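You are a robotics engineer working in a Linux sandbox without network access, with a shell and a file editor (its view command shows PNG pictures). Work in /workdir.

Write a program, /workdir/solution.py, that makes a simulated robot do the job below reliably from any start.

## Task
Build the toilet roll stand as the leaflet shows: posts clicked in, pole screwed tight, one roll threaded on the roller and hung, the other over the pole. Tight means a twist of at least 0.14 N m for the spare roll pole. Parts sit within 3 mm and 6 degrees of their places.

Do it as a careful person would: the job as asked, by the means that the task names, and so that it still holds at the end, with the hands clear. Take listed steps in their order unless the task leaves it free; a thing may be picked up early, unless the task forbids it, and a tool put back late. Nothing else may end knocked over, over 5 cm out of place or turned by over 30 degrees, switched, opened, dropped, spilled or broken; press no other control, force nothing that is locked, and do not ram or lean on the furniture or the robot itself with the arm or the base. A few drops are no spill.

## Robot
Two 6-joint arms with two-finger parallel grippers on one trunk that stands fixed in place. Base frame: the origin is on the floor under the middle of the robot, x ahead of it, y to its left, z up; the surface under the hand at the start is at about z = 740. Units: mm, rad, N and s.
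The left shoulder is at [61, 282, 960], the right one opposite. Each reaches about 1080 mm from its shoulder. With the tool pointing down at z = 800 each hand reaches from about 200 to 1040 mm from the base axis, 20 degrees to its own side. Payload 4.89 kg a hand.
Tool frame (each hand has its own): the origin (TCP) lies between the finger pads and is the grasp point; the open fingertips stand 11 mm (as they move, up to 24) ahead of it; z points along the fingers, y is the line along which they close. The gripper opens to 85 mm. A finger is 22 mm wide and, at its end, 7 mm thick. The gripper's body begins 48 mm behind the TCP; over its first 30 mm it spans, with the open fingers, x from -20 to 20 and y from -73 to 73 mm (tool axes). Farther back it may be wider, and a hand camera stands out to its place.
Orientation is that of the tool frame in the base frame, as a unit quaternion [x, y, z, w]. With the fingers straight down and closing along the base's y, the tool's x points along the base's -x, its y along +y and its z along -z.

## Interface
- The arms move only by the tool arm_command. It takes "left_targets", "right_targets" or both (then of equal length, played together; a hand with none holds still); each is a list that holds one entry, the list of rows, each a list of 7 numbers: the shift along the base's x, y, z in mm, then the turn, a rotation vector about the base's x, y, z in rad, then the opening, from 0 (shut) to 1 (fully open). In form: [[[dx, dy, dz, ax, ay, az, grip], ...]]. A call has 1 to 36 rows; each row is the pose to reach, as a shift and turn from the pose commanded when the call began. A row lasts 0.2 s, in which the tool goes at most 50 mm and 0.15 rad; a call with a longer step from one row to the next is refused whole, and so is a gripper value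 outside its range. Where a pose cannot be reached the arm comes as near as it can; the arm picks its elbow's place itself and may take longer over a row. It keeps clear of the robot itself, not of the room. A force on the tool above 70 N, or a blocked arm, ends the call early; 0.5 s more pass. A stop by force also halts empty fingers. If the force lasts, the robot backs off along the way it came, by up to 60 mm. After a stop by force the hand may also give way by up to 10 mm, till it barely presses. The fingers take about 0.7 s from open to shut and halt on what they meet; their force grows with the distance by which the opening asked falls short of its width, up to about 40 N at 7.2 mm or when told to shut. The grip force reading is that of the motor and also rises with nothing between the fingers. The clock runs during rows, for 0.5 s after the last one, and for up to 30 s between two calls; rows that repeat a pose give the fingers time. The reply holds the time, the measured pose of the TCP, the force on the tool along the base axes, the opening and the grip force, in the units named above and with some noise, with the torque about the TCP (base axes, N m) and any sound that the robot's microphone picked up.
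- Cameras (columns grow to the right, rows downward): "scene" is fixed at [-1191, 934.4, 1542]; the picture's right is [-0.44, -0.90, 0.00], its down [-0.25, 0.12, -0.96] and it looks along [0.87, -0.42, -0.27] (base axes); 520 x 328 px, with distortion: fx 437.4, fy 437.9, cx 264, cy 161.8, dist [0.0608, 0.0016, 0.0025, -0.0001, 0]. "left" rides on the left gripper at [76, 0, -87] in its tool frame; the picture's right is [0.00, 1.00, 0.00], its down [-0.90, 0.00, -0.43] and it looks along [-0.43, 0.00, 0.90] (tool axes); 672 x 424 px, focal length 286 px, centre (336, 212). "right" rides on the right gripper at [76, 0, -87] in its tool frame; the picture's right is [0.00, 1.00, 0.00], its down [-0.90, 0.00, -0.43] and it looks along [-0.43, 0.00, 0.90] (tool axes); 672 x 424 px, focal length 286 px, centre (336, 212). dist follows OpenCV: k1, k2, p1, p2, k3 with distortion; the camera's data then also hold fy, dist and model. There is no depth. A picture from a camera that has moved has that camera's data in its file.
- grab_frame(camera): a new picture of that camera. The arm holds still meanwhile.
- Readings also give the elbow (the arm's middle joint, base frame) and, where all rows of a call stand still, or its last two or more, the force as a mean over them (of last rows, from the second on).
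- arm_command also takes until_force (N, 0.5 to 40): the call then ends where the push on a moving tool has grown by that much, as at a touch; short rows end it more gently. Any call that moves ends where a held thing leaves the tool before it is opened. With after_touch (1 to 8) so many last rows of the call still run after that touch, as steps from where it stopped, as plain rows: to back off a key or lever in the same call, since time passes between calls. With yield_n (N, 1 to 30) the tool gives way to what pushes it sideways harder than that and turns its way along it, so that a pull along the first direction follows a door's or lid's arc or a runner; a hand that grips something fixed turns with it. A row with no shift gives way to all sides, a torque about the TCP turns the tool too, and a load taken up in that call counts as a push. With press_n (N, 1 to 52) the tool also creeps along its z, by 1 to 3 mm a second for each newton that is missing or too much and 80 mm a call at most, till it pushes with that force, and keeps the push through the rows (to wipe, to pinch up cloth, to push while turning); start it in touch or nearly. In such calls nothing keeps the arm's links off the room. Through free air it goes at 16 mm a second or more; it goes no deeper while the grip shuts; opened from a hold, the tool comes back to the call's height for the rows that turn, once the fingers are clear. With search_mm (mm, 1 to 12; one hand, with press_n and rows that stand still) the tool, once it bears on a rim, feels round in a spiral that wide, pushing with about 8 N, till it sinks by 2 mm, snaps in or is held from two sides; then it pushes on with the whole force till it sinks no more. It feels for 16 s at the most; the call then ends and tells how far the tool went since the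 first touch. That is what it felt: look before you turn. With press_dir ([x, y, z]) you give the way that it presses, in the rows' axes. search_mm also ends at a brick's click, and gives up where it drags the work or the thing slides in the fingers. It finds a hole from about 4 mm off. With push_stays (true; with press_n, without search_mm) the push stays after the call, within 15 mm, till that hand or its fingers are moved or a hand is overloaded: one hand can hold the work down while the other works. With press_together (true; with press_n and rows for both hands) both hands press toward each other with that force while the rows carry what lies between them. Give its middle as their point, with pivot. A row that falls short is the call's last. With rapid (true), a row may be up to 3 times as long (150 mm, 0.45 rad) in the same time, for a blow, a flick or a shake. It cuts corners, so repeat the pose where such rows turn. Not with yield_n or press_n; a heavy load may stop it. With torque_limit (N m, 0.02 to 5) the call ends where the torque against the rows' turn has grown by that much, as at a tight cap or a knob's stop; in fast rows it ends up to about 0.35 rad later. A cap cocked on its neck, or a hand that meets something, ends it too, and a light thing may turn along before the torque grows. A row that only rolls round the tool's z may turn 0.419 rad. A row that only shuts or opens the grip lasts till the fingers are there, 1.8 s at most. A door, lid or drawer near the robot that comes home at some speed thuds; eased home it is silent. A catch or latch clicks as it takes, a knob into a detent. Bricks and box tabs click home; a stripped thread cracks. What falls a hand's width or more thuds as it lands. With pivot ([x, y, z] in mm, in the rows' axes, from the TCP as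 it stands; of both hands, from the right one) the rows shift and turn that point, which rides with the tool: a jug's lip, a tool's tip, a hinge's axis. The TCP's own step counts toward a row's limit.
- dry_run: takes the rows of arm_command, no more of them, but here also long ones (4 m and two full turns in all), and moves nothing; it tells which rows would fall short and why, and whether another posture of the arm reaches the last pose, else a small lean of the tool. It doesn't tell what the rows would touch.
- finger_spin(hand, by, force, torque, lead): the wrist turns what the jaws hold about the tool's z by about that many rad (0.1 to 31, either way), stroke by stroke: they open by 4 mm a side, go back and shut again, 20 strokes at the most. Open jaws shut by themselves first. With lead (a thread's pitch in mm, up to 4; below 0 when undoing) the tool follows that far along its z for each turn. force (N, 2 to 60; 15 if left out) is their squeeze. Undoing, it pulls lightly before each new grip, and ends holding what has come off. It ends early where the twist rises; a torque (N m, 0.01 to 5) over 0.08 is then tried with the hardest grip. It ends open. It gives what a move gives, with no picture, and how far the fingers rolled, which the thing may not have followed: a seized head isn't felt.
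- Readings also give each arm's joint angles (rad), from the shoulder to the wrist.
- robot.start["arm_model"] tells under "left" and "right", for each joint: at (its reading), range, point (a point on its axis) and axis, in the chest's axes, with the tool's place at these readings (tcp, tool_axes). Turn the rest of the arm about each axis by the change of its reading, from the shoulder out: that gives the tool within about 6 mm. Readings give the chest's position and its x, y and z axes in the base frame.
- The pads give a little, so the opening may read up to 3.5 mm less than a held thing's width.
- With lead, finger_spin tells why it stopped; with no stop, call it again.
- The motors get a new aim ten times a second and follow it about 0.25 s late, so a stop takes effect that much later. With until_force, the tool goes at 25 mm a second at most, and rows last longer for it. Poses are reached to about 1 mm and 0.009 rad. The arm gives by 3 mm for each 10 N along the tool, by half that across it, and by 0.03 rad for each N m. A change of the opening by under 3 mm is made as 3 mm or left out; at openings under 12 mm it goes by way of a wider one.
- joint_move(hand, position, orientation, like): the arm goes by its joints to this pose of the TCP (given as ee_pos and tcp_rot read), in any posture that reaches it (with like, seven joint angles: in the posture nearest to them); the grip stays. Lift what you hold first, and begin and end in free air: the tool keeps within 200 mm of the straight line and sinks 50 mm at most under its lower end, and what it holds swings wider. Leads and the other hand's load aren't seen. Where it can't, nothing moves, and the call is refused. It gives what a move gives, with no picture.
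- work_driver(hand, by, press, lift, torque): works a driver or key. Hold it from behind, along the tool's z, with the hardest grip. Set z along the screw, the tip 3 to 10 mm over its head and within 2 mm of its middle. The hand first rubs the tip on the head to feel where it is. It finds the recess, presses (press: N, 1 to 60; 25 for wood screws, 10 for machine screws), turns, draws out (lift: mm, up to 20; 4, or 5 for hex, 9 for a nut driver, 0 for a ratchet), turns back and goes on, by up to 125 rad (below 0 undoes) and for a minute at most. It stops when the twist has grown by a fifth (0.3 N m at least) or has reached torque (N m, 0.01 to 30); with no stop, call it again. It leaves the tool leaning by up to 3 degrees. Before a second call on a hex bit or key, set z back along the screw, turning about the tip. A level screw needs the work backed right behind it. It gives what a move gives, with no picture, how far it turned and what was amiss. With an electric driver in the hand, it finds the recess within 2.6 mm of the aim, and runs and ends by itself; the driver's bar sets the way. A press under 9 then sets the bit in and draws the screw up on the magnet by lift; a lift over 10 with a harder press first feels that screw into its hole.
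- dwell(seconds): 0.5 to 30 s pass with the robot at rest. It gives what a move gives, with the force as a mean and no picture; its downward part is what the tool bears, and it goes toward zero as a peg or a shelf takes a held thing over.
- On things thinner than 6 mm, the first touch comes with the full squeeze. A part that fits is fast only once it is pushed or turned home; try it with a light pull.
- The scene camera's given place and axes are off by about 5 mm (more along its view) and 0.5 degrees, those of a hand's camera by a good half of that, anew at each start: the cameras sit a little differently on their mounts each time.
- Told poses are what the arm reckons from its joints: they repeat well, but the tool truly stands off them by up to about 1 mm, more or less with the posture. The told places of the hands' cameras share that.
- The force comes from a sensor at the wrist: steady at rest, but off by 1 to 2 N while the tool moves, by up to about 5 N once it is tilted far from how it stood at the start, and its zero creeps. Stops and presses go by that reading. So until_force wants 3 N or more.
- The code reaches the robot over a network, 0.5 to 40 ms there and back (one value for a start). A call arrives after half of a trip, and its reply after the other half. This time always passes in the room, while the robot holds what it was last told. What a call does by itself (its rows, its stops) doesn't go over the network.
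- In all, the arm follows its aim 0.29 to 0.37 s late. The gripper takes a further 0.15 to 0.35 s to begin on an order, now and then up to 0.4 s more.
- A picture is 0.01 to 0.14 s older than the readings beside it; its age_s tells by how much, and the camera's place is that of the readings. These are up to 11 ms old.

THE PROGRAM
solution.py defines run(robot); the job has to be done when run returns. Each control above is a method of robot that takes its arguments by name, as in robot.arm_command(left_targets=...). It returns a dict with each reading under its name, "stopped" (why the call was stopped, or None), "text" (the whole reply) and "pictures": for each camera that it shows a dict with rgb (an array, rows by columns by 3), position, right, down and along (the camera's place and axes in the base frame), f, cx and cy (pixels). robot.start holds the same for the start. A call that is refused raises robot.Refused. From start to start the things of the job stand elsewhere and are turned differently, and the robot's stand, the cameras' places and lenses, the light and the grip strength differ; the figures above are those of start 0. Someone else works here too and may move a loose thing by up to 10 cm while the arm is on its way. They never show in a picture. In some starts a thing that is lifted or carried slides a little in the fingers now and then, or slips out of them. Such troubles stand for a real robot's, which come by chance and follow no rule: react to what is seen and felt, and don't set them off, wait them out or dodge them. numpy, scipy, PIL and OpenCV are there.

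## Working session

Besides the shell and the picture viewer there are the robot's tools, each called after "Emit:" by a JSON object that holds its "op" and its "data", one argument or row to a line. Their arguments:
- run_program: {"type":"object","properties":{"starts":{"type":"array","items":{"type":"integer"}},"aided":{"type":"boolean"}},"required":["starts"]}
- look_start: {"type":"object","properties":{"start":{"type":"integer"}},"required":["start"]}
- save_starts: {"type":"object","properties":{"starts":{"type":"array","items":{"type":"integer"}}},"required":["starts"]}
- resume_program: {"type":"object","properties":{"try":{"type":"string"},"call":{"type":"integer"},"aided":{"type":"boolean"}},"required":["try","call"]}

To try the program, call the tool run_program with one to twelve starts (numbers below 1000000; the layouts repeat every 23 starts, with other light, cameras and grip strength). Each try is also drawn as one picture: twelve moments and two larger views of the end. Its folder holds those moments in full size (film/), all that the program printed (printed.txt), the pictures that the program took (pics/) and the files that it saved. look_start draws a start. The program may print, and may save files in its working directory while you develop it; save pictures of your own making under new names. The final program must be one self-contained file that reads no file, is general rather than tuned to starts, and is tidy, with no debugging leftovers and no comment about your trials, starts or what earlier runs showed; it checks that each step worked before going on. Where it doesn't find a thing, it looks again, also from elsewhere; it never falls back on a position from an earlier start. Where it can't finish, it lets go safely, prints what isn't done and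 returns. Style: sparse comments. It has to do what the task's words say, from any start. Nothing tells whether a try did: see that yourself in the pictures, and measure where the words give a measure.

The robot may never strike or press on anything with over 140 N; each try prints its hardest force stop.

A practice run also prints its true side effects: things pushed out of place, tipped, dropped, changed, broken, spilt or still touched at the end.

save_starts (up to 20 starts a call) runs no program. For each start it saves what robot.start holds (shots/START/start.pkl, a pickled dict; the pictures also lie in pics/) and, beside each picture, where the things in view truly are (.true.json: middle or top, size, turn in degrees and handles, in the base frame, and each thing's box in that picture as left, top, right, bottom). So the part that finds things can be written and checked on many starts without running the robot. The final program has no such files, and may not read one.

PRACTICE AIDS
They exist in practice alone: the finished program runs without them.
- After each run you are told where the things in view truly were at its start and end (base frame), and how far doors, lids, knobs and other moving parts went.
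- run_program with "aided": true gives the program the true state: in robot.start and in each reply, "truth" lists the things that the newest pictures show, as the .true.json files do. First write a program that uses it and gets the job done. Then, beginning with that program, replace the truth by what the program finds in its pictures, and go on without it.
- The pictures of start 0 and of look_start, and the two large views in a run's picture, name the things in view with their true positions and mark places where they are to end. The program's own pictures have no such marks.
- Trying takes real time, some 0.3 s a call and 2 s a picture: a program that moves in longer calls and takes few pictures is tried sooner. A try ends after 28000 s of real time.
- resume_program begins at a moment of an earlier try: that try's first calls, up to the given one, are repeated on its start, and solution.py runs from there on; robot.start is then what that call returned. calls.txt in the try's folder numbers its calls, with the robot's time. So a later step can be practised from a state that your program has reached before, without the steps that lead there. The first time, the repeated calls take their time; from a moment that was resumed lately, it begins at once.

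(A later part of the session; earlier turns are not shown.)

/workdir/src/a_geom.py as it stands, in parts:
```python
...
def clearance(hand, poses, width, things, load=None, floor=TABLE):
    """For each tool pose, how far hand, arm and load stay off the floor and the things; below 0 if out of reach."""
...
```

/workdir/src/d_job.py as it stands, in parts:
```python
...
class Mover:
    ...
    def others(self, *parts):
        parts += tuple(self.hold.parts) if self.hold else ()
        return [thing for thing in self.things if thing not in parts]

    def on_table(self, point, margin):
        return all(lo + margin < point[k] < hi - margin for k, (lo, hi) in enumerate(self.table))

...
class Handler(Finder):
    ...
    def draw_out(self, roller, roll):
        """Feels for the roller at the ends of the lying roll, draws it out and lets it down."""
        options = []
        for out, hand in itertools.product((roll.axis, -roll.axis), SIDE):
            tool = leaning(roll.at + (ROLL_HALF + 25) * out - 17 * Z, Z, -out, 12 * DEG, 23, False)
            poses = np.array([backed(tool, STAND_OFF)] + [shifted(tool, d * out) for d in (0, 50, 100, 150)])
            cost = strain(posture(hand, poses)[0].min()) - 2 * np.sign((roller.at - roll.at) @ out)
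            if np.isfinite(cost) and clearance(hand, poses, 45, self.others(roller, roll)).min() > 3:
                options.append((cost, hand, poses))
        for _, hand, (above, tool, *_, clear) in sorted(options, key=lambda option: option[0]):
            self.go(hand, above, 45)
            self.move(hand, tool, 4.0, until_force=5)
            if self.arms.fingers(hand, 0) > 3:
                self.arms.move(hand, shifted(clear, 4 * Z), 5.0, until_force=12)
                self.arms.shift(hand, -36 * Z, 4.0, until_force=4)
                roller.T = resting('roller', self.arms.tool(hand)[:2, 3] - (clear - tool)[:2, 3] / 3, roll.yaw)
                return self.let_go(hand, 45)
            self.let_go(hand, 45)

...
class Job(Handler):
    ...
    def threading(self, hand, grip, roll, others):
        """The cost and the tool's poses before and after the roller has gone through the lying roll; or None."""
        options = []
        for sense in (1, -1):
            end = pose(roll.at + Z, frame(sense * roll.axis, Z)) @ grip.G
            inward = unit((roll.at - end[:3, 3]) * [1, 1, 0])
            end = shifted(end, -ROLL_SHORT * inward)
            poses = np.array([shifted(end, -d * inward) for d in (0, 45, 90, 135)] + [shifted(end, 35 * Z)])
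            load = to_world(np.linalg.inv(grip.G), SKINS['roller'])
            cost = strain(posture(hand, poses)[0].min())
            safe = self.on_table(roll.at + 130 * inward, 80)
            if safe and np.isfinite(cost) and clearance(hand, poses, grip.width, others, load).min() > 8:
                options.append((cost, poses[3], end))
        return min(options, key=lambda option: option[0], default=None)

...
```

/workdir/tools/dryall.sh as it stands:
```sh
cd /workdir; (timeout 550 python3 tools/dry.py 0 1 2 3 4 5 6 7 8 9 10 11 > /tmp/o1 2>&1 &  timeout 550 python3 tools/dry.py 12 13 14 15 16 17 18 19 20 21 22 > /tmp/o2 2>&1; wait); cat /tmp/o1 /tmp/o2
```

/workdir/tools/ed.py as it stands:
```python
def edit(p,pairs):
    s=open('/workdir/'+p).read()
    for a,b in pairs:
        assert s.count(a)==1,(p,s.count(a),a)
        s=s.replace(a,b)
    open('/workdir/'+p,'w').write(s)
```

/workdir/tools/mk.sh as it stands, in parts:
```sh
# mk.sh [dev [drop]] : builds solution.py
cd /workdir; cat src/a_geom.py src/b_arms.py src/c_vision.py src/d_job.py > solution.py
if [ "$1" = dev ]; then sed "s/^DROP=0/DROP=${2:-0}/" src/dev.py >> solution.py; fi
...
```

Emit:
{"op": "run_program", "data": {
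  "starts": [112,113,114,115,116,117,118,119,120,121],
  "aided": true
}}

```text
start 112: the program ran to its end; ended at 1615 s after 781 calls; force stops 0; side effects: none; picture: runs/047_start112/film.png
truly, at the start (base frame, mm): stand base middle [851.0, -26.0, 759.0], turned -163.0 degrees; post rosette middle [811.0, 148.0, 748.0], turned -14.0 degrees; post rosette middle [835.0, 280.0, 748.0], turned 89.0 degrees; stand roller middle [904.0, -276.0, 751.0], turned -89.0 degrees; fresh toilet roll middle [812.0, -259.0, 791.0], turned -99.0 degrees; fresh toilet roll middle [844.0, -503.0, 791.0], turned 46.0 degrees; cradle post middle [703.0, 266.0, 751.0], turned -129.0 degrees; cradle post middle [1072.0, 283.0, 751.0], turned -95.0 degrees; spare roll pole middle [930.0, 210.0, 837.0], turned -90.0 degrees
truly, at the end (base frame, mm): stand base middle [851.0, -25.0, 759.0], turned -163.0 degrees; post rosette middle [853.0, -24.0, 768.0], turned -102.0 degrees; post rosette middle [985.0, 16.0, 768.0], turned 48.0 degrees; stand roller middle [917.0, -5.0, 850.0], turned 17.0 degrees; fresh toilet roll middle [918.0, -5.0, 841.0], turned -74.0 degrees; fresh toilet roll middle [757.0, -53.0, 811.0], turned -165.0 degrees; cradle post middle [983.0, 15.0, 813.0], turned 17.0 degrees; cradle post middle [853.0, -25.0, 813.0], turned -163.0 degrees; spare roll pole middle [756.0, -54.0, 837.0], turned 155.0 degrees
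207 the post slipped out of the fingers
268 the post slipped out of the fingers
484 the fingers missed the post
592 the post slipped out of the fingers
1035 the roller slipped out of the fingers
1172 the fingers missed the roller
1402 the roll slipped out of the fingers
1443 the roll slipped out of the fingers
The stand is built.
 ros 2.1 ros 0.4 post 0.2/0 post 0.6/0 pole 0.7 rlr 1.0 hung 0.4 spare 2.0

start 113: the program ran to its end; ended at 1663 s after 802 calls; force stops 0; side effects: none; picture: runs/047_start113/film.png
truly, at the start (base frame, mm): stand base middle [860.0, -142.0, 759.0], turned 71.0 degrees; post rosette middle [643.0, -81.0, 748.0], turned 102.0 degrees; post rosette middle [638.0, 75.0, 748.0], turned -126.0 degrees; stand roller middle [629.0, -318.0, 752.0], turned -134.0 degrees; fresh toilet roll middle [868.0, -402.0, 791.0], turned -88.0 degrees; fresh toilet roll middle [803.0, -662.0, 791.0], turned 165.0 degrees; cradle post middle [982.0, 92.0, 751.0], turned -13.0 degrees; cradle post middle [769.0, 192.0, 751.0], turned 103.0 degrees; spare roll pole middle [880.0, 110.0, 837.0], turned -90.0 degrees
truly, at the end (base frame, mm): stand base middle [815.0, -127.0, 759.0], turned 70.0 degrees; post rosette middle [814.0, -130.0, 768.0], turned 172.0 degrees; post rosette middle [767.0, -257.0, 768.0], turned 10.0 degrees; stand roller middle [791.0, -195.0, 850.0], turned 70.0 degrees; fresh toilet roll middle [792.0, -194.0, 841.0], turned 160.0 degrees; fresh toilet roll middle [849.0, -34.0, 811.0], turned -101.0 degrees; cradle post middle [768.0, -257.0, 813.0], turned 70.0 degrees; cradle post middle [814.0, -129.0, 813.0], turned 67.0 degrees; spare roll pole middle [849.0, -33.0, 837.0], turned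 -22.0 degrees
258 the rosette slipped out of the fingers
531 the post slipped out of the fingers
636 the post slipped out of the fingers
981 the roller slipped out of the fingers
The stand is built.
 ros 1.3 ros 1.2 post 0.3/-0 post 0.3/-3 pole 0.1 rlr 2.2 hung 1.3 spare 1.1

start 114: the program ran to its end; ended at 1166 s after 560 calls; force stops 0; side effects: none; picture: runs/047_start114/film.png
truly, at the start (base frame, mm): stand base middle [764.0, 46.0, 759.0], turned -92.0 degrees; post rosette middle [608.0, 301.0, 748.0], turned -111.0 degrees; post rosette middle [733.0, 402.0, 748.0], turned 175.0 degrees; stand roller middle [656.0, -280.0, 759.0], turned -90.0 degrees; fresh toilet roll middle [930.0, -419.0, 791.0], turned 0.0 degrees; fresh toilet roll middle [925.0, -218.0, 791.0], turned 76.0 degrees; cradle post middle [725.0, 275.0, 751.0], turned -9.0 degrees; cradle post middle [913.0, 112.0, 751.0], turned 47.0 degrees; spare roll pole middle [880.0, 260.0, 837.0], turned -90.0 degrees
truly, at the end (base frame, mm): stand base middle [764.0, 45.0, 759.0], turned -92.0 degrees; post rosette middle [769.0, 184.0, 768.0], turned 158.0 degrees; post rosette middle [766.0, 47.0, 768.0], turned 84.0 degrees; stand roller middle [767.0, 114.0, 850.0], turned -92.0 degrees; fresh toilet roll middle [761.0, -55.0, 811.0], turned 17.0 degrees; fresh toilet roll middle [767.0, 115.0, 841.0], turned 177.0 degrees; cradle post middle [769.0, 183.0, 813.0], turned -93.0 degrees; cradle post middle [764.0, 47.0, 813.0], turned -91.0 degrees; spare roll pole middle [761.0, -55.0, 837.0], turned 31.0 degrees
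132 the fingers missed the rosette
673 the roll slipped out of the fingers
The stand is built.
 ros 1.2 ros 1.9 post 0.6/-1 post 0.1/1 pole 0.2 rlr 1.2 hung 0.8 spare 0.2

start 115: the program ran to its end; ended at 1156 s after 555 calls; force stops 0; side effects: none; picture: runs/047_start115/film.png
truly, at the start (base frame, mm): stand base middle [823.0, 8.0, 759.0], turned -177.0 degrees; post rosette middle [647.0, 145.0, 748.0], turned 154.0 degrees; post rosette middle [774.0, 226.0, 748.0], turned -152.0 degrees; stand roller middle [709.0, -207.0, 751.0], turned -62.0 degrees; fresh toilet roll middle [898.0, -418.0, 791.0], turned 166.0 degrees; fresh toilet roll middle [904.0, -606.0, 791.0], turned -78.0 degrees; cradle post middle [965.0, 223.0, 751.0], turned -100.0 degrees; cradle post middle [978.0, 366.0, 751.0], turned -133.0 degrees; spare roll pole middle [880.0, 160.0, 837.0], turned -90.0 degrees
truly, at the end (base frame, mm): stand base middle [823.0, 8.0, 759.0], turned -178.0 degrees; post rosette middle [962.0, 14.0, 768.0], turned 159.0 degrees; post rosette middle [824.0, 7.0, 768.0], turned -119.0 degrees; stand roller middle [894.0, 12.0, 850.0], turned 2.0 degrees; fresh toilet roll middle [893.0, 13.0, 841.0], turned 92.0 degrees; fresh toilet roll middle [723.0, 4.0, 811.0], turned 105.0 degrees; cradle post middle [825.0, 8.0, 813.0], turned -177.0 degrees; cradle post middle [961.0, 14.0, 813.0], turned -178.0 degrees; spare roll pole middle [723.0, 4.0, 837.0], turned 110.0 degrees
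135 the rosette slipped out of the fingers
682 the roller slipped out of the fingers
The stand is built.
 ros 1.1 ros 1.5 post 0.2/-0 post 0.1/1 pole 0.2 rlr 1.5 hung 2.1 spare 0.2

start 116: the program ran to its end; ended at 1193 s after 570 calls; force stops 0; side effects: none; picture: runs/047_start116/film.png
truly, at the start (base frame, mm): stand base middle [787.0, -6.0, 759.0], turned -88.0 degrees; post rosette middle [999.0, 240.0, 748.0], turned -139.0 degrees; post rosette middle [940.0, 76.0, 748.0], turned -96.0 degrees; stand roller middle [658.0, -130.0, 751.0], turned 83.0 degrees; fresh toilet roll middle [793.0, -278.0, 791.0], turned 114.0 degrees; fresh toilet roll middle [949.0, -448.0, 791.0], turned 158.0 degrees; cradle post middle [752.0, 240.0, 751.0], turned 27.0 degrees; cradle post middle [625.0, 193.0, 751.0], turned -134.0 degrees; spare roll pole middle [880.0, 260.0, 837.0], turned -90.0 degrees
truly, at the end (base frame, mm): stand base middle [787.0, -6.0, 759.0], turned -88.0 degrees; post rosette middle [783.0, 131.0, 768.0], turned -151.0 degrees; post rosette middle [788.0, -4.0, 768.0], turned 176.0 degrees; stand roller middle [784.0, 63.0, 850.0], turned -88.0 degrees; fresh toilet roll middle [783.0, 63.0, 841.0], turned 2.0 degrees; fresh toilet roll middle [791.0, -106.0, 811.0], turned 70.0 degrees; cradle post middle [782.0, 131.0, 813.0], turned 92.0 degrees; cradle post middle [787.0, -4.0, 813.0], turned 92.0 degrees; spare roll pole middle [791.0, -106.0, 837.0], turned -104.0 degrees
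243 the post slipped out of the fingers
468 the pole slipped out of the fingers
768 the roll slipped out of the fingers
875 the roller slipped out of the fingers
The stand is built.
 ros 1.5 ros 1.1 post 0.9/-0 post 0.1/-0 pole 0.3 rlr 1.0 hung 1.7 spare 0.3

start 117: the program ran to its end; ended at 1370 s after 644 calls; force stops 0; side effects: none; picture: runs/047_start117/film.png
truly, at the start (base frame, mm): stand base middle [790.0, -150.0, 759.0], turned -90.0 degrees; post rosette middle [940.0, -23.0, 748.0], turned -102.0 degrees; post rosette middle [1019.0, 44.0, 748.0], turned 82.0 degrees; stand roller middle [779.0, -580.0, 751.0], turned -132.0 degrees; fresh toilet roll middle [628.0, -132.0, 791.0], turned -40.0 degrees; fresh toilet roll middle [901.0, -421.0, 791.0], turned 113.0 degrees; cradle post middle [643.0, 125.0, 751.0], turned 133.0 degrees; cradle post middle [771.0, 156.0, 751.0], turned -10.0 degrees; spare roll pole middle [880.0, 110.0, 837.0], turned -90.0 degrees
truly, at the end (base frame, mm): stand base middle [790.0, -151.0, 759.0], turned -90.0 degrees; post rosette middle [791.0, -12.0, 768.0], turned -178.0 degrees; post rosette middle [790.0, -148.0, 768.0], turned 154.0 degrees; stand roller middle [789.0, -82.0, 850.0], turned 90.0 degrees; fresh toilet roll middle [788.0, -81.0, 841.0], turned 0.0 degrees; fresh toilet roll middle [790.0, -251.0, 811.0], turned 23.0 degrees; cradle post middle [790.0, -13.0, 813.0], turned 89.0 degrees; cradle post middle [790.0, -149.0, 813.0], turned -89.0 degrees; spare roll pole middle [790.0, -251.0, 837.0], turned -175.0 degrees
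153 the fingers missed the rosette
270 the rosette slipped out of the fingers
354 the rosette slipped out of the fingers
839 the roll slipped out of the fingers
881 the roll slipped out of the fingers
The stand is built.
 ros 1.0 ros 1.0 post 0.7/-1 post 0.0/1 pole 0.5 rlr 1.7 hung 2.4 spare 0.5

start 118: the program ran to its end; ended at 1312 s after 658 calls; force stops 0; side effects: none; picture: runs/047_start118/film.png
truly, at the start (base frame, mm): stand base middle [806.0, 27.0, 759.0], turned 141.0 degrees; post rosette middle [831.0, 464.0, 748.0], turned -129.0 degrees; post rosette middle [980.0, 256.0, 748.0], turned 57.0 degrees; stand roller middle [707.0, -281.0, 756.0], turned -30.0 degrees; fresh toilet roll middle [865.0, -252.0, 791.0], turned -12.0 degrees; fresh toilet roll middle [957.0, -444.0, 791.0], turned 128.0 degrees; cradle post middle [791.0, 282.0, 751.0], turned -80.0 degrees; cradle post middle [626.0, 315.0, 751.0], turned 160.0 degrees; spare roll pole middle [880.0, 260.0, 837.0], turned -90.0 degrees
truly, at the end (base frame, mm): stand base middle [806.0, 28.0, 759.0], turned 140.0 degrees; post rosette middle [912.0, -61.0, 768.0], turned 172.0 degrees; post rosette middle [806.0, 27.0, 768.0], turned 17.0 degrees; stand roller middle [860.0, -17.0, 850.0], turned -40.0 degrees; fresh toilet roll middle [860.0, -17.0, 841.0], turned -130.0 degrees; fresh toilet roll middle [729.0, 92.0, 811.0], turned 116.0 degrees; cradle post middle [912.0, -60.0, 813.0], turned -42.0 degrees; cradle post middle [807.0, 26.0, 813.0], turned -40.0 degrees; spare roll pole middle [729.0, 91.0, 837.0], turned 127.0 degrees
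241 the post slipped out of the fingers
407 the post slipped out of the fingers
448 the post slipped out of the fingers
587 the pole slipped out of the fingers
833 the roll slipped out of the fingers
1067 the roll slipped out of the fingers
1130 the roll slipped out of the fingers
1210 the roll slipped out of the fingers
The stand is built.
 ros 1.6 ros 1.6 post 0.8/-3 post 0.9/-1 pole 0.5 rlr 0.6 hung 0.6 spare 0.6

start 119: the program ran to its end; ended at 1074 s after 494 calls; force stops 0; side effects: none; picture: runs/047_start119/film.png
truly, at the start (base frame, mm): stand base middle [790.0, 0.0, 759.0], turned -90.0 degrees; post rosette middle [646.0, 208.0, 748.0], turned 73.0 degrees; post rosette middle [751.0, 375.0, 748.0], turned -115.0 degrees; stand roller middle [645.0, -97.0, 751.0], turned 116.0 degrees; fresh toilet roll middle [795.0, -277.0, 791.0], turned -85.0 degrees; fresh toilet roll middle [954.0, -124.0, 791.0], turned 4.0 degrees; cradle post middle [756.0, 280.0, 751.0], turned -26.0 degrees; cradle post middle [947.0, 58.0, 751.0], turned 60.0 degrees; spare roll pole middle [880.0, 260.0, 837.0], turned -90.0 degrees
truly, at the end (base frame, mm): stand base middle [790.0, 0.0, 759.0], turned -90.0 degrees; post rosette middle [790.0, 138.0, 768.0], turned -16.0 degrees; post rosette middle [790.0, 2.0, 768.0], turned 145.0 degrees; stand roller middle [791.0, 69.0, 850.0], turned -90.0 degrees; fresh toilet roll middle [792.0, 71.0, 841.0], turned -180.0 degrees; fresh toilet roll middle [791.0, -101.0, 811.0], turned -54.0 degrees; cradle post middle [790.0, 138.0, 813.0], turned -91.0 degrees; cradle post middle [790.0, 2.0, 813.0], turned -90.0 degrees; spare roll pole middle [790.0, -100.0, 837.0], turned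 -177.0 degrees
173 the rosette slipped out of the fingers
The stand is built.
 ros 0.1 ros 0.0 post 0.1/-1 post 0.0/0 pole 0.1 rlr 1.4 hung 2.2 spare 1.5

start 120: the program ran to its end; ended at 1262 s after 585 calls; force stops 0; side effects: none; picture: runs/047_start120/film.png
truly, at the start (base frame, mm): stand base middle [797.0, -8.0, 759.0], turned 164.0 degrees; post rosette middle [761.0, 303.0, 748.0], turned 178.0 degrees; post rosette middle [967.0, 235.0, 748.0], turned 91.0 degrees; stand roller middle [609.0, -266.0, 751.0], turned 98.0 degrees; fresh toilet roll middle [812.0, -248.0, 791.0], turned 81.0 degrees; fresh toilet roll middle [914.0, -404.0, 791.0], turned -33.0 degrees; cradle post middle [745.0, 190.0, 751.0], turned -90.0 degrees; cradle post middle [1054.0, 309.0, 751.0], turned 91.0 degrees; spare roll pole middle [880.0, 260.0, 837.0], turned -90.0 degrees
truly, at the end (base frame, mm): stand base middle [798.0, -8.0, 759.0], turned 164.0 degrees; post rosette middle [930.0, -47.0, 768.0], turned 97.0 degrees; post rosette middle [799.0, -9.0, 768.0], turned -95.0 degrees; stand roller middle [863.0, -27.0, 850.0], turned 164.0 degrees; fresh toilet roll middle [865.0, -27.0, 841.0], turned -106.0 degrees; fresh toilet roll middle [702.0, 20.0, 811.0], turned -168.0 degrees; cradle post middle [930.0, -47.0, 813.0], turned 166.0 degrees; cradle post middle [799.0, -9.0, 813.0], turned 164.0 degrees; spare roll pole middle [702.0, 20.0, 837.0], turned 121.0 degrees
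130 the rosette slipped out of the fingers
221 the rosette slipped out of the fingers
262 the rosette slipped out of the fingers
474 the post slipped out of the fingers
845 the roll slipped out of the fingers
The stand is built.
 ros 0.4 ros 1.0 post 0.4/2 post 1.0/0 pole 0.2 rlr 2.3 hung 0.7 spare 0.2

start 121: the program ran to its end; ended at 2104 s after 1034 calls; force stops 0; side effects: stand roller on the floor; picture: runs/047_start121/film.png
truly, at the start (base frame, mm): stand base middle [928.0, -107.0, 759.0], turned -96.0 degrees; post rosette middle [725.0, 230.0, 748.0], turned -119.0 degrees; post rosette middle [951.0, 298.0, 748.0], turned -103.0 degrees; stand roller middle [602.0, -407.0, 751.0], turned -77.0 degrees; fresh toilet roll middle [721.0, -169.0, 791.0], turned -105.0 degrees; fresh toilet roll middle [848.0, -443.0, 791.0], turned -125.0 degrees; cradle post middle [740.0, 99.0, 751.0], turned -152.0 degrees; cradle post middle [772.0, -22.0, 751.0], turned -134.0 degrees; spare roll pole middle [880.0, 160.0, 837.0], turned -90.0 degrees
truly, at the end (base frame, mm): stand base middle [896.0, -105.0, 759.0], turned -96.0 degrees; post rosette middle [910.0, 32.0, 768.0], turned -144.0 degrees; post rosette middle [896.0, -101.0, 768.0], turned -168.0 degrees; stand roller middle [661.0, -59.0, 12.0], turned -177.0 degrees; fresh toilet roll middle [706.0, -64.0, 794.0], turned 91.0 degrees; fresh toilet roll middle [848.0, -443.0, 791.0], turned -125.0 degrees; cradle post middle [910.0, 32.0, 813.0], turned 83.0 degrees; cradle post middle [896.0, -103.0, 813.0], turned -95.0 degrees; spare roll pole middle [886.0, -205.0, 837.0], turned 138.0 degrees
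200 the rosette slipped out of the fingers
236 the rosette slipped out of the fingers
421 the post slipped out of the fingers
532 the post slipped out of the fingers
842 the pole slipped out of the fingers
1181 the roller slipped out of the fingers
1432 there is no way to take the roller
1584 there is no way to take the roller
1696 there is no way to take the roller
1779 there is no way to take the roller
1880 there is no way to take the roller
1916 there is no way to take the roller
1951 there is no way to take the roller
1986 there is no way to take the roller
2092 there is no way to take the roller
Not done: the hung roll and all that follows, as there is no way to take the roller.
 ros 0.4 ros 2.0 post 0.4/-1 post 0.2/1 pole 0.5 rlr ? hung ? spare ?
```

```bash
cd /workdir; sed -n '/== fit_hung/,$p' runs/047_start121/log.txt | cut -c1-170 | head -34
```

```text
1093.5 == fit_hung
1099.8 inspect #84 roll [ 720.9 -169.1  791. ] ax 1.00 lean False moved 0.5 err [-0.1 -0.1  0. ] yaw -105.0 tilt 0
1099.8 PICK roll [ 720.9 -169.1  791. ] right tilt 36/54 tw 0 -> [704.6 -70.4 794.5]
1109.6    refit #85 roll x1 0.70 by [0.7 0.3 0. ] err [0.6 0.2 0. ] yaw -105.0 tilt 0
1109.6    refit #85 roll x3 0.72 by [0.2 0.1 0. ] err [ 0.1 -0.   0. ] yaw -105.0 tilt 0
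1117.6    width 36.0 for 37.5
1129.4    lowered roll 0.0
1142.3 inspect #87 roll [704.8 -65.4 794.5] ax 0.00 lean False moved 4.9 err [0.8 0.6 0.5] yaw 91.0 tilt 90
1150.7 inspect #89 roller [ 601.7 -406.8  751.5] ax 0.00 lean False moved 1.7 err [-0.3  0.2  0.5] yaw -77.0 tilt 0
1150.7 PICK roller [ 601.7 -406.8  751.5] right tilt 12/12 tw 0 -> [903.7 -35.  870. ]
1157.9    refit #90 roller x1 0.53 by [ 0.7 -2.1  0. ] err [ 0.4 -1.9  0.5] yaw -77.0 tilt 0
1157.9    refit #90 roller x3 0.56 by [0.1 0.  0. ] err [-0.2  0.2  0.5] yaw -77.0 tilt 0
1165.5    width 22.8 for 23.0
1178.7 DROP roller at [696.6 -67.1 809.7]
1181.2 SETBACK the roller slipped out of the fingers
1191.9 inspect #92 roll [706.3 -64.3 794.5] ax 0.00 lean False moved 1.7 err [0.3 0.7 0.5] yaw 91.0 tilt 90
1191.9 DRAWOUT
1217.2    drawn [536.2 -67.2 751.5]
1350.6 inspect #112 roller [1176.3  171.8  751.5] ax 0.00 lean False moved 683.2 err [515.3 230.8 739.5] yaw -177.0 tilt 164 BIGERR
1361.4 inspect #114 roll [706.1 -63.7 794.5] ax 0.00 lean False moved 0.5 err [0.1 0.3 0.5] yaw 91.0 tilt 90
1431.8 inspect #126 roller [1155.1 -241.1  751.5] ax 0.00 lean False moved 413.4 err [ 494.1 -182.1  739.5] yaw -177.0 tilt 164 BIGERR
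1431.8 RAKE roller [1155.1 -241.1  751.5]
1431.8 SETBACK there is no way to take the roller
1444.5 inspect #128 roll [706.3 -63.9 794.5] ax 0.00 lean False moved 0.2 err [0.3 0.1 0.5] yaw 91.0 tilt 90
1584.5 inspect #144 roller [1113.   160.4  751.5] ax 0.00 lean False moved 403.7 err [452.  219.4 739.5] yaw -177.0 tilt 164 BIGERR
1584.5 RAKE roller [1113.   160.4  751.5]
1584.5 SETBACK there is no way to take the roller
1597.5 inspect #146 roll [706.2 -63.6 794.5] ax 0.00 lean False moved 0.3 err [0.2 0.4 0.5] yaw 91.0 tilt 90
1696.5 inspect #160 roller [1113.6  160.5  751.5] ax 0.00 lean False moved 0.7 err [452.6 219.5 739.5] yaw -177.0 tilt 164 BIGERR
1696.5 RAKE roller [1113.6  160.5  751.5]
1696.5 SETBACK there is no way to take the roller
1709.8 inspect #162 roll [705.8 -63.6 794.5] ax 0.00 lean False moved 0.4 err [-0.2  0.4  0.5] yaw 91.0 tilt 90
1779.4 inspect #174 roller [1155.1 -241.   751.5] ax 0.00 lean False moved 403.7 err [ 494.1 -182.   739.5] yaw -177.0 tilt 164 BIGERR
1779.4 RAKE roller [1155.1 -241.   751.5]
```

```bash
cd /workdir; python - <<'E'
import sys; sys.path.insert(0,'tools')
from ed import edit
edit('src/d_job.py',[
("""            safe = self.on_table(roll.at + 130 * inward, 80)
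""","""            safe = self.on_table(roll.at + 130 * inward, 80) and self.on_table(roll.at - 170 * inward, 30)
"""),
("""            if np.isfinite(cost) and clearance(hand, poses, 45, self.others(roller, roll)).min() > 3:
""","""            safe = self.on_table(roll.at + 170 * out, 10)
            if safe and np.isfinite(cost) and clearance(hand, poses, 45, self.others(roller, roll)).min() > 3:
""")])
E
cp /tmp/dry.txt /tmp/dry0.txt; OMP_NUM_THREADS=1 bash tools/dryall.sh > /tmp/dry.txt; grep -E "SETBACK|Error|Not done" /tmp/dry.txt | cut -c1-200 | head; for f in /tmp/dry0.txt /tmp/dry.txt; do grep -v "^The stand" $f | tr '\n' ' ' | sed -E 's/ ([0-9]+ [0-9]+s )/\n\1/g' | sed -E "s/ +CLOSE \[[^]]*\] [a-z]+ [-0-9.>]+//g" | grep -oE "^[0-9]+ [0-9]+s|roll(er)?:[^ ]+ +[-0-9. ]+\]|HIGH[^]]*\]" | tr '\n' ' ' | sed -E 's/ ([0-9]+ [0-9]+s )/\n\1/g' > $f.s; done; cat /tmp/dry.txt.s | cut -c1-170
```

```text
0 9s HIGH-post[923.  48. 975.] roll:r36/54(0.8)>[ 825. -405.] HIGH-roll[ 691.   19. 1060.]
1 9s roll:r36/54(0.8)>[ 795. -305.] HIGH-roller[ 738. -338. 1060.] HIGH-roller[ 787.   -2. 1060.] HIGH-roll[ 786. -301. 1060.] HIGH-roll[ 801. -140. 1060.]
12 9s roll:r36/54(1.2)>[ 795. -515.] HIGH-roll[ 905. -388. 1060.] HIGH-roll[ 859. -162. 1060.]
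13 8s roll:r36/54(0.8)>[ 885. -345.] HIGH-roll[ 951. -548. 1060.] HIGH-roll[ 700.    9. 1060.]
14 9s roll:r36/54(0.8)>[ 865. -555.] HIGH-roller[ 935. -309. 1060.] roll:r48/48(4.3)>[ 775. -555.] HIGH-roll[ 778. -520. 1060.] HIGH-roll[ 900. -179. 1060.]
15 9s roll:r36/54(0.9)>[ 855. -255.] HIGH-roll[1004. -336. 1060.] HIGH-roll[ 829.    9. 1060.]
16 10s HIGH-post[ 735. -205.  995.] HIGH-pole[ 873.  160. 1000.] HIGH-pole[ 815. -209. 1000.] roll:r36/54(0.8)>[ 795. -555.] HIGH-roll[ 904. -388. 1060.] HIGH-roll[ 791. 
17 11s roll:r36/54(0.9)>[ 795. -425.] HIGH-roll[ 952. -152. 1060.] HIGH-roll[ 819.   57. 1060.]
18 9s HIGH-post[ 866.  408. 1010.] roll:r36/54(0.9)>[705. -75.] HIGH-roll[ 894. -425. 1060.] HIGH-roll[ 857. -229. 1060.]
19 9s roll:r36/54(0.7)>[ 825. -385.] HIGH-roll[ 816. -419. 1060.] HIGH-roll[ 757. -150. 1060.]
20 11s roll:r36/54(0.9)>[755. 185.] HIGH-roll[ 826. -291. 1060.] HIGH-roll[ 696.  150. 1060.] HIGH-roll[ 869. -477. 1060.] HIGH-roll[ 721.  -66. 1060.]
21 20s roller:r0/0(0.0)>[ 756. -524.] HIGH-post[ 717. -460. 1105.] roll:r22/68(3.5)>[ 765. -665.] HIGH-roll[ 863. -437. 1060.] HIGH-roll[ 818.  -56. 1060.]
22 10s HIGH-pole[ 761.  -54. 1060.] roll:r36/54(0.9)>[ 825. -275.] roller:r0/0(0.9)>[ 756. -524.] HIGH-roll[ 905. -394. 1060.] HIGH-roll[ 730.  -35. 1060.] 
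```

```bash
cd /workdir && cat tools/dryall.sh && cat tools/mk.sh && grep -c "is built" /tmp/dry.txt; wc -l /tmp/dry.txt /tmp/o1 /tmp/o2 2>/dev/null; head -50 /tmp/dry.txt
```

```text
cd /workdir; (timeout 550 python3 tools/dry.py 0 1 2 3 4 5 6 7 8 9 10 11 > /tmp/o1 2>&1 &  timeout 550 python3 tools/dry.py 12 13 14 15 16 17 18 19 20 21 22 > /tmp/o2 2>&1; wait); cat /tmp/o1 /tmp/o2
# mk.sh [dev [drop]] : builds solution.py
cd /workdir; cat src/a_geom.py src/b_arms.py src/c_vision.py src/d_job.py > solution.py
if [ "$1" = dev ]; then sed "s/^DROP=0/DROP=${2:-0}/" src/dev.py >> solution.py; fi
python -m pyflakes solution.py 2>/dev/null | head; python -c "import ast;ast.parse(open('solution.py').read())"
13
  48 /tmp/dry.txt
   7 /tmp/o1
  41 /tmp/o2
  96 total
The stand is built.
0 9s HIGH-post[923.  48. 975.] post:l40/37tw15(2.6)>[792. 432.] roll:r36/54(0.8)>[ 825. -405.] HIGH-roll[ 691.   19. 1060.] 
   CLOSE ['nudge', 'nudge'] roller 17>5.4>5 
   CLOSE ['nudge', 'nudge'] post 14>5.0>5 
   CLOSE ['nudge', 'nudge'] roller 5>4.8>15
The stand is built.
1 9s post:l0/3(0.4)>[732. 292.] roll:r36/54(0.8)>[ 795. -305.] HIGH-roller[ 738. -338. 1060.] HIGH-roller[ 787.   -2. 1060.] HIGH-roll[ 786. -301. 1060.] HIGH-roll[ 801. -140. 1060.]
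The stand is built.
12 9s DRAG 43 [-1.   0.1 -0. ] roll:r36/54(1.2)>[ 795. -515.] HIGH-roll[ 905. -388. 1060.] HIGH-roll[ 859. -162. 1060.] 
   CLOSE ['set_spare', 'let_go'] roll 5>3.9>34 
   CLOSE ['nudge', 'nudge'] roller 16>3.9>4 
   CLOSE ['nudge', 'nudge'] post 12>4.0>4
The stand is built.
13 8s post:l52/49tw42(6.2)>[792. 432.] 
   CLOSE ['put_down', 'let_go'] post 6>5.1>11 roll:r36/54(0.8)>[ 885. -345.] HIGH-roll[ 951. -548. 1060.] HIGH-roll[ 700.    9. 1060.] 
   CLOSE ['set_spare', 'let_go'] roll 5>3.9>34
The stand is built.
14 9s post:l0/3(1.4)>[772. 312.] roll:r36/54(0.8)>[ 865. -555.] HIGH-roller[ 935. -309. 1060.] roll:r48/48(4.3)>[ 775. -555.] HIGH-roll[ 778. -520. 1060.] HIGH-roll[ 900. -179. 1060.] 
   CLOSE ['set_spare', 'let_go'] roll 5>3.9>34
The stand is built.
15 9s DRAG 38 [-1. -0. -0.] roll:r36/54(0.9)>[ 855. -255.] HIGH-roll[1004. -336. 1060.] HIGH-roll[ 829.    9. 1060.] 
   CLOSE ['set_spare', 'let_go'] roll 5>3.9>34 
   CLOSE ['nudge', 'nudge'] roller 17>5.0>5 
   CLOSE ['nudge', 'nudge'] post 14>5.1>5
The stand is built.
16 10s post:l0/3(0.7)>[732. 222.] post:l0/3(1.9)>[762. 372.] HIGH-post[ 735. -205.  995.] HIGH-pole[ 873.  160. 1000.] HIGH-pole[ 815. -209. 1000.] roll:r36/54(0.8)>[ 795. -555.] HIGH-roll[ 904. -388. 1060.] HIGH-roll[ 791. -192. 1060.] 
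   CLOSE ['nudge', 'nudge'] post 11>5.0>5
The stand is built.
17 11s DRAG 103 [-1.  -0.2 -0. ] roll:r36/54(0.9)>[ 795. -425.] HIGH-roll[ 952. -152. 1060.] HIGH-roll[ 819.   57. 1060.] 
   CLOSE ['set_spare', 'let_go'] roll 5>3.9>34 
   CLOSE ['nudge', 'nudge'] roller 16>4.4>4 
   CLOSE ['nudge', 'nudge'] post 12>5.0>5
The stand is built.
18 9s post:l25/28(3.4)>[732. 132.] HIGH-post[ 866.  408. 1010.] roll:r36/54(0.9)>[705. -75.] HIGH-roll[ 894. -425. 1060.] HIGH-roll[ 857. -229. 1060.]
The stand is built.
19 9s post:l0/3(0.6)>[762. 302.] post:r40/37(2.1)>[732. 122.] roll:r36/54(0.7)>[ 825. -385.] HIGH-roll[ 816. -419. 1060.] HIGH-roll[ 757. -150. 1060.] 
   CLOSE ['set_spare', 'let_go'] roll 5>3.9>34 
   CLOSE ['nudge', 'nudge'] post 15>3.0>3
The stand is built.
20 11s post:l52/49tw42(5.8)>[782. 302.] 
   CLOSE ['put_down', 'let_go'] post 6>5.1>11 roll:r36/54(0.9)>[755. 185.] HIGH-roll[ 826. -291. 1060.] HIGH-roll[ 696.  150. 1060.] HIGH-roll[ 869. -477. 1060.] HIGH-roll[ 721.  -66. 1060.]
The stand is built.
21 20s roller:r0/0(0.0)>[ 756. -524.] DRAG 53 [-0.9  0.3  0. ] pole:l32/32(1.6)>[694.  44.] post:l25/22(1.5)>[732. 172.] HIGH-post[ 717. -460. 1105.] roll:r22/68(3.5)>[ 765. -665.] HIGH-roll[ 863. -437. 1060.] HIGH-roll[ 818.  -56. 1060.] 
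   CLOSE ['set_spare', 'let_go'] roll 5>3.9>34 
   CLOSE ['nudge', 'nudge'] roller 16>4.0>4 
   CLOSE ['nudge', 'nudge'] post 12>4.4>4
The stand is built.
22 10s post:l0/3(0.2)>[732. 352.] post:l25/22(1.5)>[732. 352.] HIGH-pole[ 761.  -54. 1060.] roll:r36/54(0.9)>[ 825. -275.] roller:r0/0(0.9)>[ 756. -524.] HIGH-roll[ 905. -394. 1060.] HIGH-roll[ 730.  -35. 1060.]
```

```bash
cd /workdir && wc -l src/*.py && awk 'length>120 {print FILENAME": "FNR}' src/[a-d]_*.py
```

```text
   602 src/a_geom.py
    56 src/b_arms.py
   374 src/c_vision.py
   932 src/d_job.py
   114 src/dev.py
   107 src/dev_truth.py
  2185 total
```

```bash
cd /workdir && cat /tmp/o1; nproc; (time timeout 500 python3 tools/dry.py 2 3 4 > /tmp/o3 2>&1) 2>&1 | grep real; cat /tmp/o3
```

```text
The stand is built.
0 9s HIGH-post[923.  48. 975.] post:l40/37tw15(2.6)>[792. 432.] roll:r36/54(0.8)>[ 825. -405.] HIGH-roll[ 691.   19. 1060.] 
   CLOSE ['nudge', 'nudge'] roller 17>5.4>5 
   CLOSE ['nudge', 'nudge'] post 14>5.0>5 
   CLOSE ['nudge', 'nudge'] roller 5>4.8>15
The stand is built.
1 9s post:l0/3(0.4)>[732. 292.] roll:r36/54(0.8)>[ 795. -305.] HIGH-roller[ 738. -338. 1060.] HIGH-roller[ 787.   -2. 1060.] HIGH-roll[ 786. -301. 1060.] HIGH-roll[ 801. -140. 1060.]
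2
real	8m20.010s
```

```bash
cd /workdir && cat tools/dry.py; cat > /tmp/dd.py <<'E'
import faulthandler,sys,runpy
faulthandler.dump_traceback_later(40,exit=True)
sys.argv=['tools/dry.py','2']
runpy.run_path('tools/dry.py',run_name='__main__')
E
PYTHONPATH=tools timeout 100 python3 -u /tmp/dd.py 2>&1 | tail -40
```

```text
"""Planner test without the simulator."""
import sys, json, time, pickle, numpy as np
src=''.join(open('/workdir/src/'+f).read() for f in ('a_geom.py','b_arms.py','c_vision.py','d_job.py'))
exec(compile(src,'sol','exec'))
np.set_printoptions(precision=1,suppress=True,linewidth=150)
KIND={'stand base':'base','post rosette':'rosette','cradle post':'post','spare roll pole':'pole','stand roller':'roller','fresh toilet roll':'roll'}
def layout(k):
    th={}
    for c in ['scene','left','right']:
        for t in json.load(open(f'/workdir/shots/{k}/pics/000_{c}.true.json'))['things']: th[(t['name'],tuple(t['centre']))]=t
    return list(th.values())
def from_truth(t):
    kind=KIND[t['name']]; c=t['centre']; yaw=t['yaw']*DEG
    if kind=='base': return Thing(kind,pose([c[0],c[1],BASE_TOP],turn(yaw*Z)))
    if kind=='pole': return Thing(kind,pose([c[0],c[1],c[2]-77]))
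    T=resting(kind,c[:2],yaw,kind in('post','roller'))
    if kind=='roller' and c[2]>752: T[2,3]=c[2]
    return Thing(kind,T)
def fixtures(things):
    p=[t for t in things if t.kind=='pole'][0].at; cy=p[1]-260; dx=p[0]-880
    return [Thing('rack',pose([p[0],p[1]+60,TABLE],turn(np.pi/2*Z))),Thing('rest',pose([655+dx,cy-280,TABLE],turn(np.pi/2*Z))),Thing('leaflet',resting('leaflet',(1070+dx,cy)))],((570+dx,1200+dx),(cy-650,cy+650))
class Fake:
    class Refused(Exception): pass
    def __init__(s,k):
        s.start=pickle.load(open(f'/workdir/shots/{k}/start.pkl','rb')); s.r={k:v for k,v in s.start.items() if k!='pictures'}; s.r['stopped']=None; s.calls=0; s.rows=0; s.want=0; s.touch=False
    def arm_command(s,**kw):
        h='left' if 'left_targets' in kw else 'right'; rows=np.array(kw[h+'_targets'][0]); s.calls+=1; s.rows+=len(rows)
        assert 1<=len(rows)<=36
        d=np.diff(np.vstack([np.zeros(7),rows]),axis=0); assert np.linalg.norm(d[:,:3],axis=1).max()<=50 and np.linalg.norm(d[:,3:6],axis=1).max()<=0.15, d
        r=dict(s.r); r[h+'_ee_pos']=np.array(r[h+'_ee_pos'])+rows[-1,:3]
        r[h+'_tcp_rot']=(Rotation.from_rotvec(rows[-1,3:6])*Rotation.from_quat(r[h+'_tcp_rot'])).as_quat()
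        r[h+'_grip_width']=max(rows[-1,6]*85,s.want if rows[-1,6]==0 else 0); r['text']='heard: snap' if 'press_n' in kw else ''; r['stopped']='touch' if s.touch and kw.get('until_force') else None; s.r=r; return r
    def finger_spin(s,**kw): return dict(s.r,text='rose to the torque')
def fit(*a): return 1
class Dry(Job):
    def report(s,t): s.log.append(f'SETBACK {t}')
    def survey(s):
        s.audit()
        s.things=[from_truth(t) for t in s.lay]; f,s.table=fixtures(s.things); s.things+=f
    def look(s,hand): return None
    def inspect(s,part):
        if part.kind in PARTS and part.lying: part.T=pose(part.at,frame(part.axis,Z))
        s.look_closely(part,part.middle)
    def confirm(s,part,hand): return True
    def sighted(s,t,*a): return t.T
    def lower(s,part,goal,*a,**k):
        super().lower(part,goal,*a,**k); return 5 if part.kind=='pole' and a[0]>15 else 0
    def find_lean(s,*a): pass
    def audit(s):
        import traceback
        play=s.arms.play
        def checked(hand,poses,**o):
            start=s.arms.tool(hand); w=s.arms.width(hand); r=play(hand,poses,**o)
            if not o:
                path=np.concatenate([line(a,b,5) for a,b in zip([start,*poses],poses)])
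                who=[f.name for f in traceback.extract_stack() if f.name not in('move','shift','stay','checked')][-2:]
                if gap(start,poses[-1])[0]>1:
                    for t in s.others():
                        c=clearance(hand,np.concatenate([[start],path]),w,[t],s.load(hand),floor=0); c[c<-99]=99
                        if c[1:].min()<min(6,c[0]-0.5): s.log.append(f'\n   CLOSE {who} {t.kind} {c[0]:.0f}>{c.min():.1f}>{c[-1]:.0f}')
                else:
                    for t in s.others():
                        c=[clearance(hand,start[None],x,[t],floor=0)[0] for x in np.linspace(w,s.arms.width(hand),5)]
                        if who[0]=='go' and min(c)<6: s.log.append(f'\n   FINGERS {who} {t.kind} {min(c):.1f}')
            return r
        s.arms.play=checked
    def pick(s,part,plan):
        s.arms.robot.want=plan.grip.width; t=grip_pose(part.T,plan.grip); p=plan.goal@plan.grip.G
        s.log.append(f"{part.kind}:{plan.hand[0]}{np.degrees(np.arccos(min(1,-t[2,2]))):.0f}/{np.degrees(np.arccos(min(1,-p[2,2]))):.0f}"+(f"tw{plan.grip.twist/DEG:.0f}" if plan.grip.twist else '')+f"({plan.cost:.1f})")
        return super().pick(part,plan)
    def put_down(s,part,goal): s.log[-1]+='>'+str(goal[:2,3].round()); super().put_down(part,goal)
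    def drag_base(s,way,d):
        s.log.append(f'DRAG {d} {way}'); s.arms.robot.want=18; super().drag_base(way,d)
    def click_post(s,x): s.arms.robot.want=0; s.arms.robot.touch=True; super().click_post(x); s.arms.robot.touch=False
    def move(s,hand,goal,*a,**k):
        if s.hold and goal[2,3]>{'roll':1045,'roller':1000}.get(next(iter(s.hold.parts)).kind,960): s.log.append(f'HIGH-{next(iter(s.hold.parts)).kind}{goal[:3,3].round()}')
        return super().move(hand,goal,*a,**k)
    def nudge(s,roll,miss): s.arms.robot.want=0; super().nudge(roll,miss)
    def centre(s,kind,*a):
        roll = min(s.all('roll'), key=lambda roll: np.linalg.norm(roll.at - seat(s.base.T, kind)[:3, 3]))
        if kind=='spare':
            bad=0
            for w in around(6):
                roll.T=shifted(seat(s.base.T,'spare'),6*w)
                try: super().centre(kind)
                except Setback as e: bad+=1
            if bad: s.log.append(f'NUDGEFAIL{bad}')
        else: super().centre(kind)
if __name__=='__main__':
  for k in (list(map(int,sys.argv[1:])) or range(23)):
    t0=time.time(); r=Fake(k); j=Dry(r); j.lay=layout(k); j.log=[]
    j.build(); res=''
    print(k,f'{time.time()-t0:.0f}s',' '.join(l for l in j.log if '>' in l or not ':' in l),flush=True)
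Traceback (most recent call last):
  File "/tmp/dd.py", line 4, in <module>
    runpy.run_path('tools/dry.py',run_name='__main__')
    ~~~~~~~~~~~~~~^^^^^^^^^^^^^^^^^^^^^^^^^^^^^^^^^^^^
  File "tools/dry.py", line 4, in <module>
    exec(compile(src,'sol','exec'))
    ~~~~^^^^^^^^^^^^^^^^^^^^^^^^^^^
  File "sol", line 6, in <module>
ModuleNotFoundError: No module named 'cv2'
```

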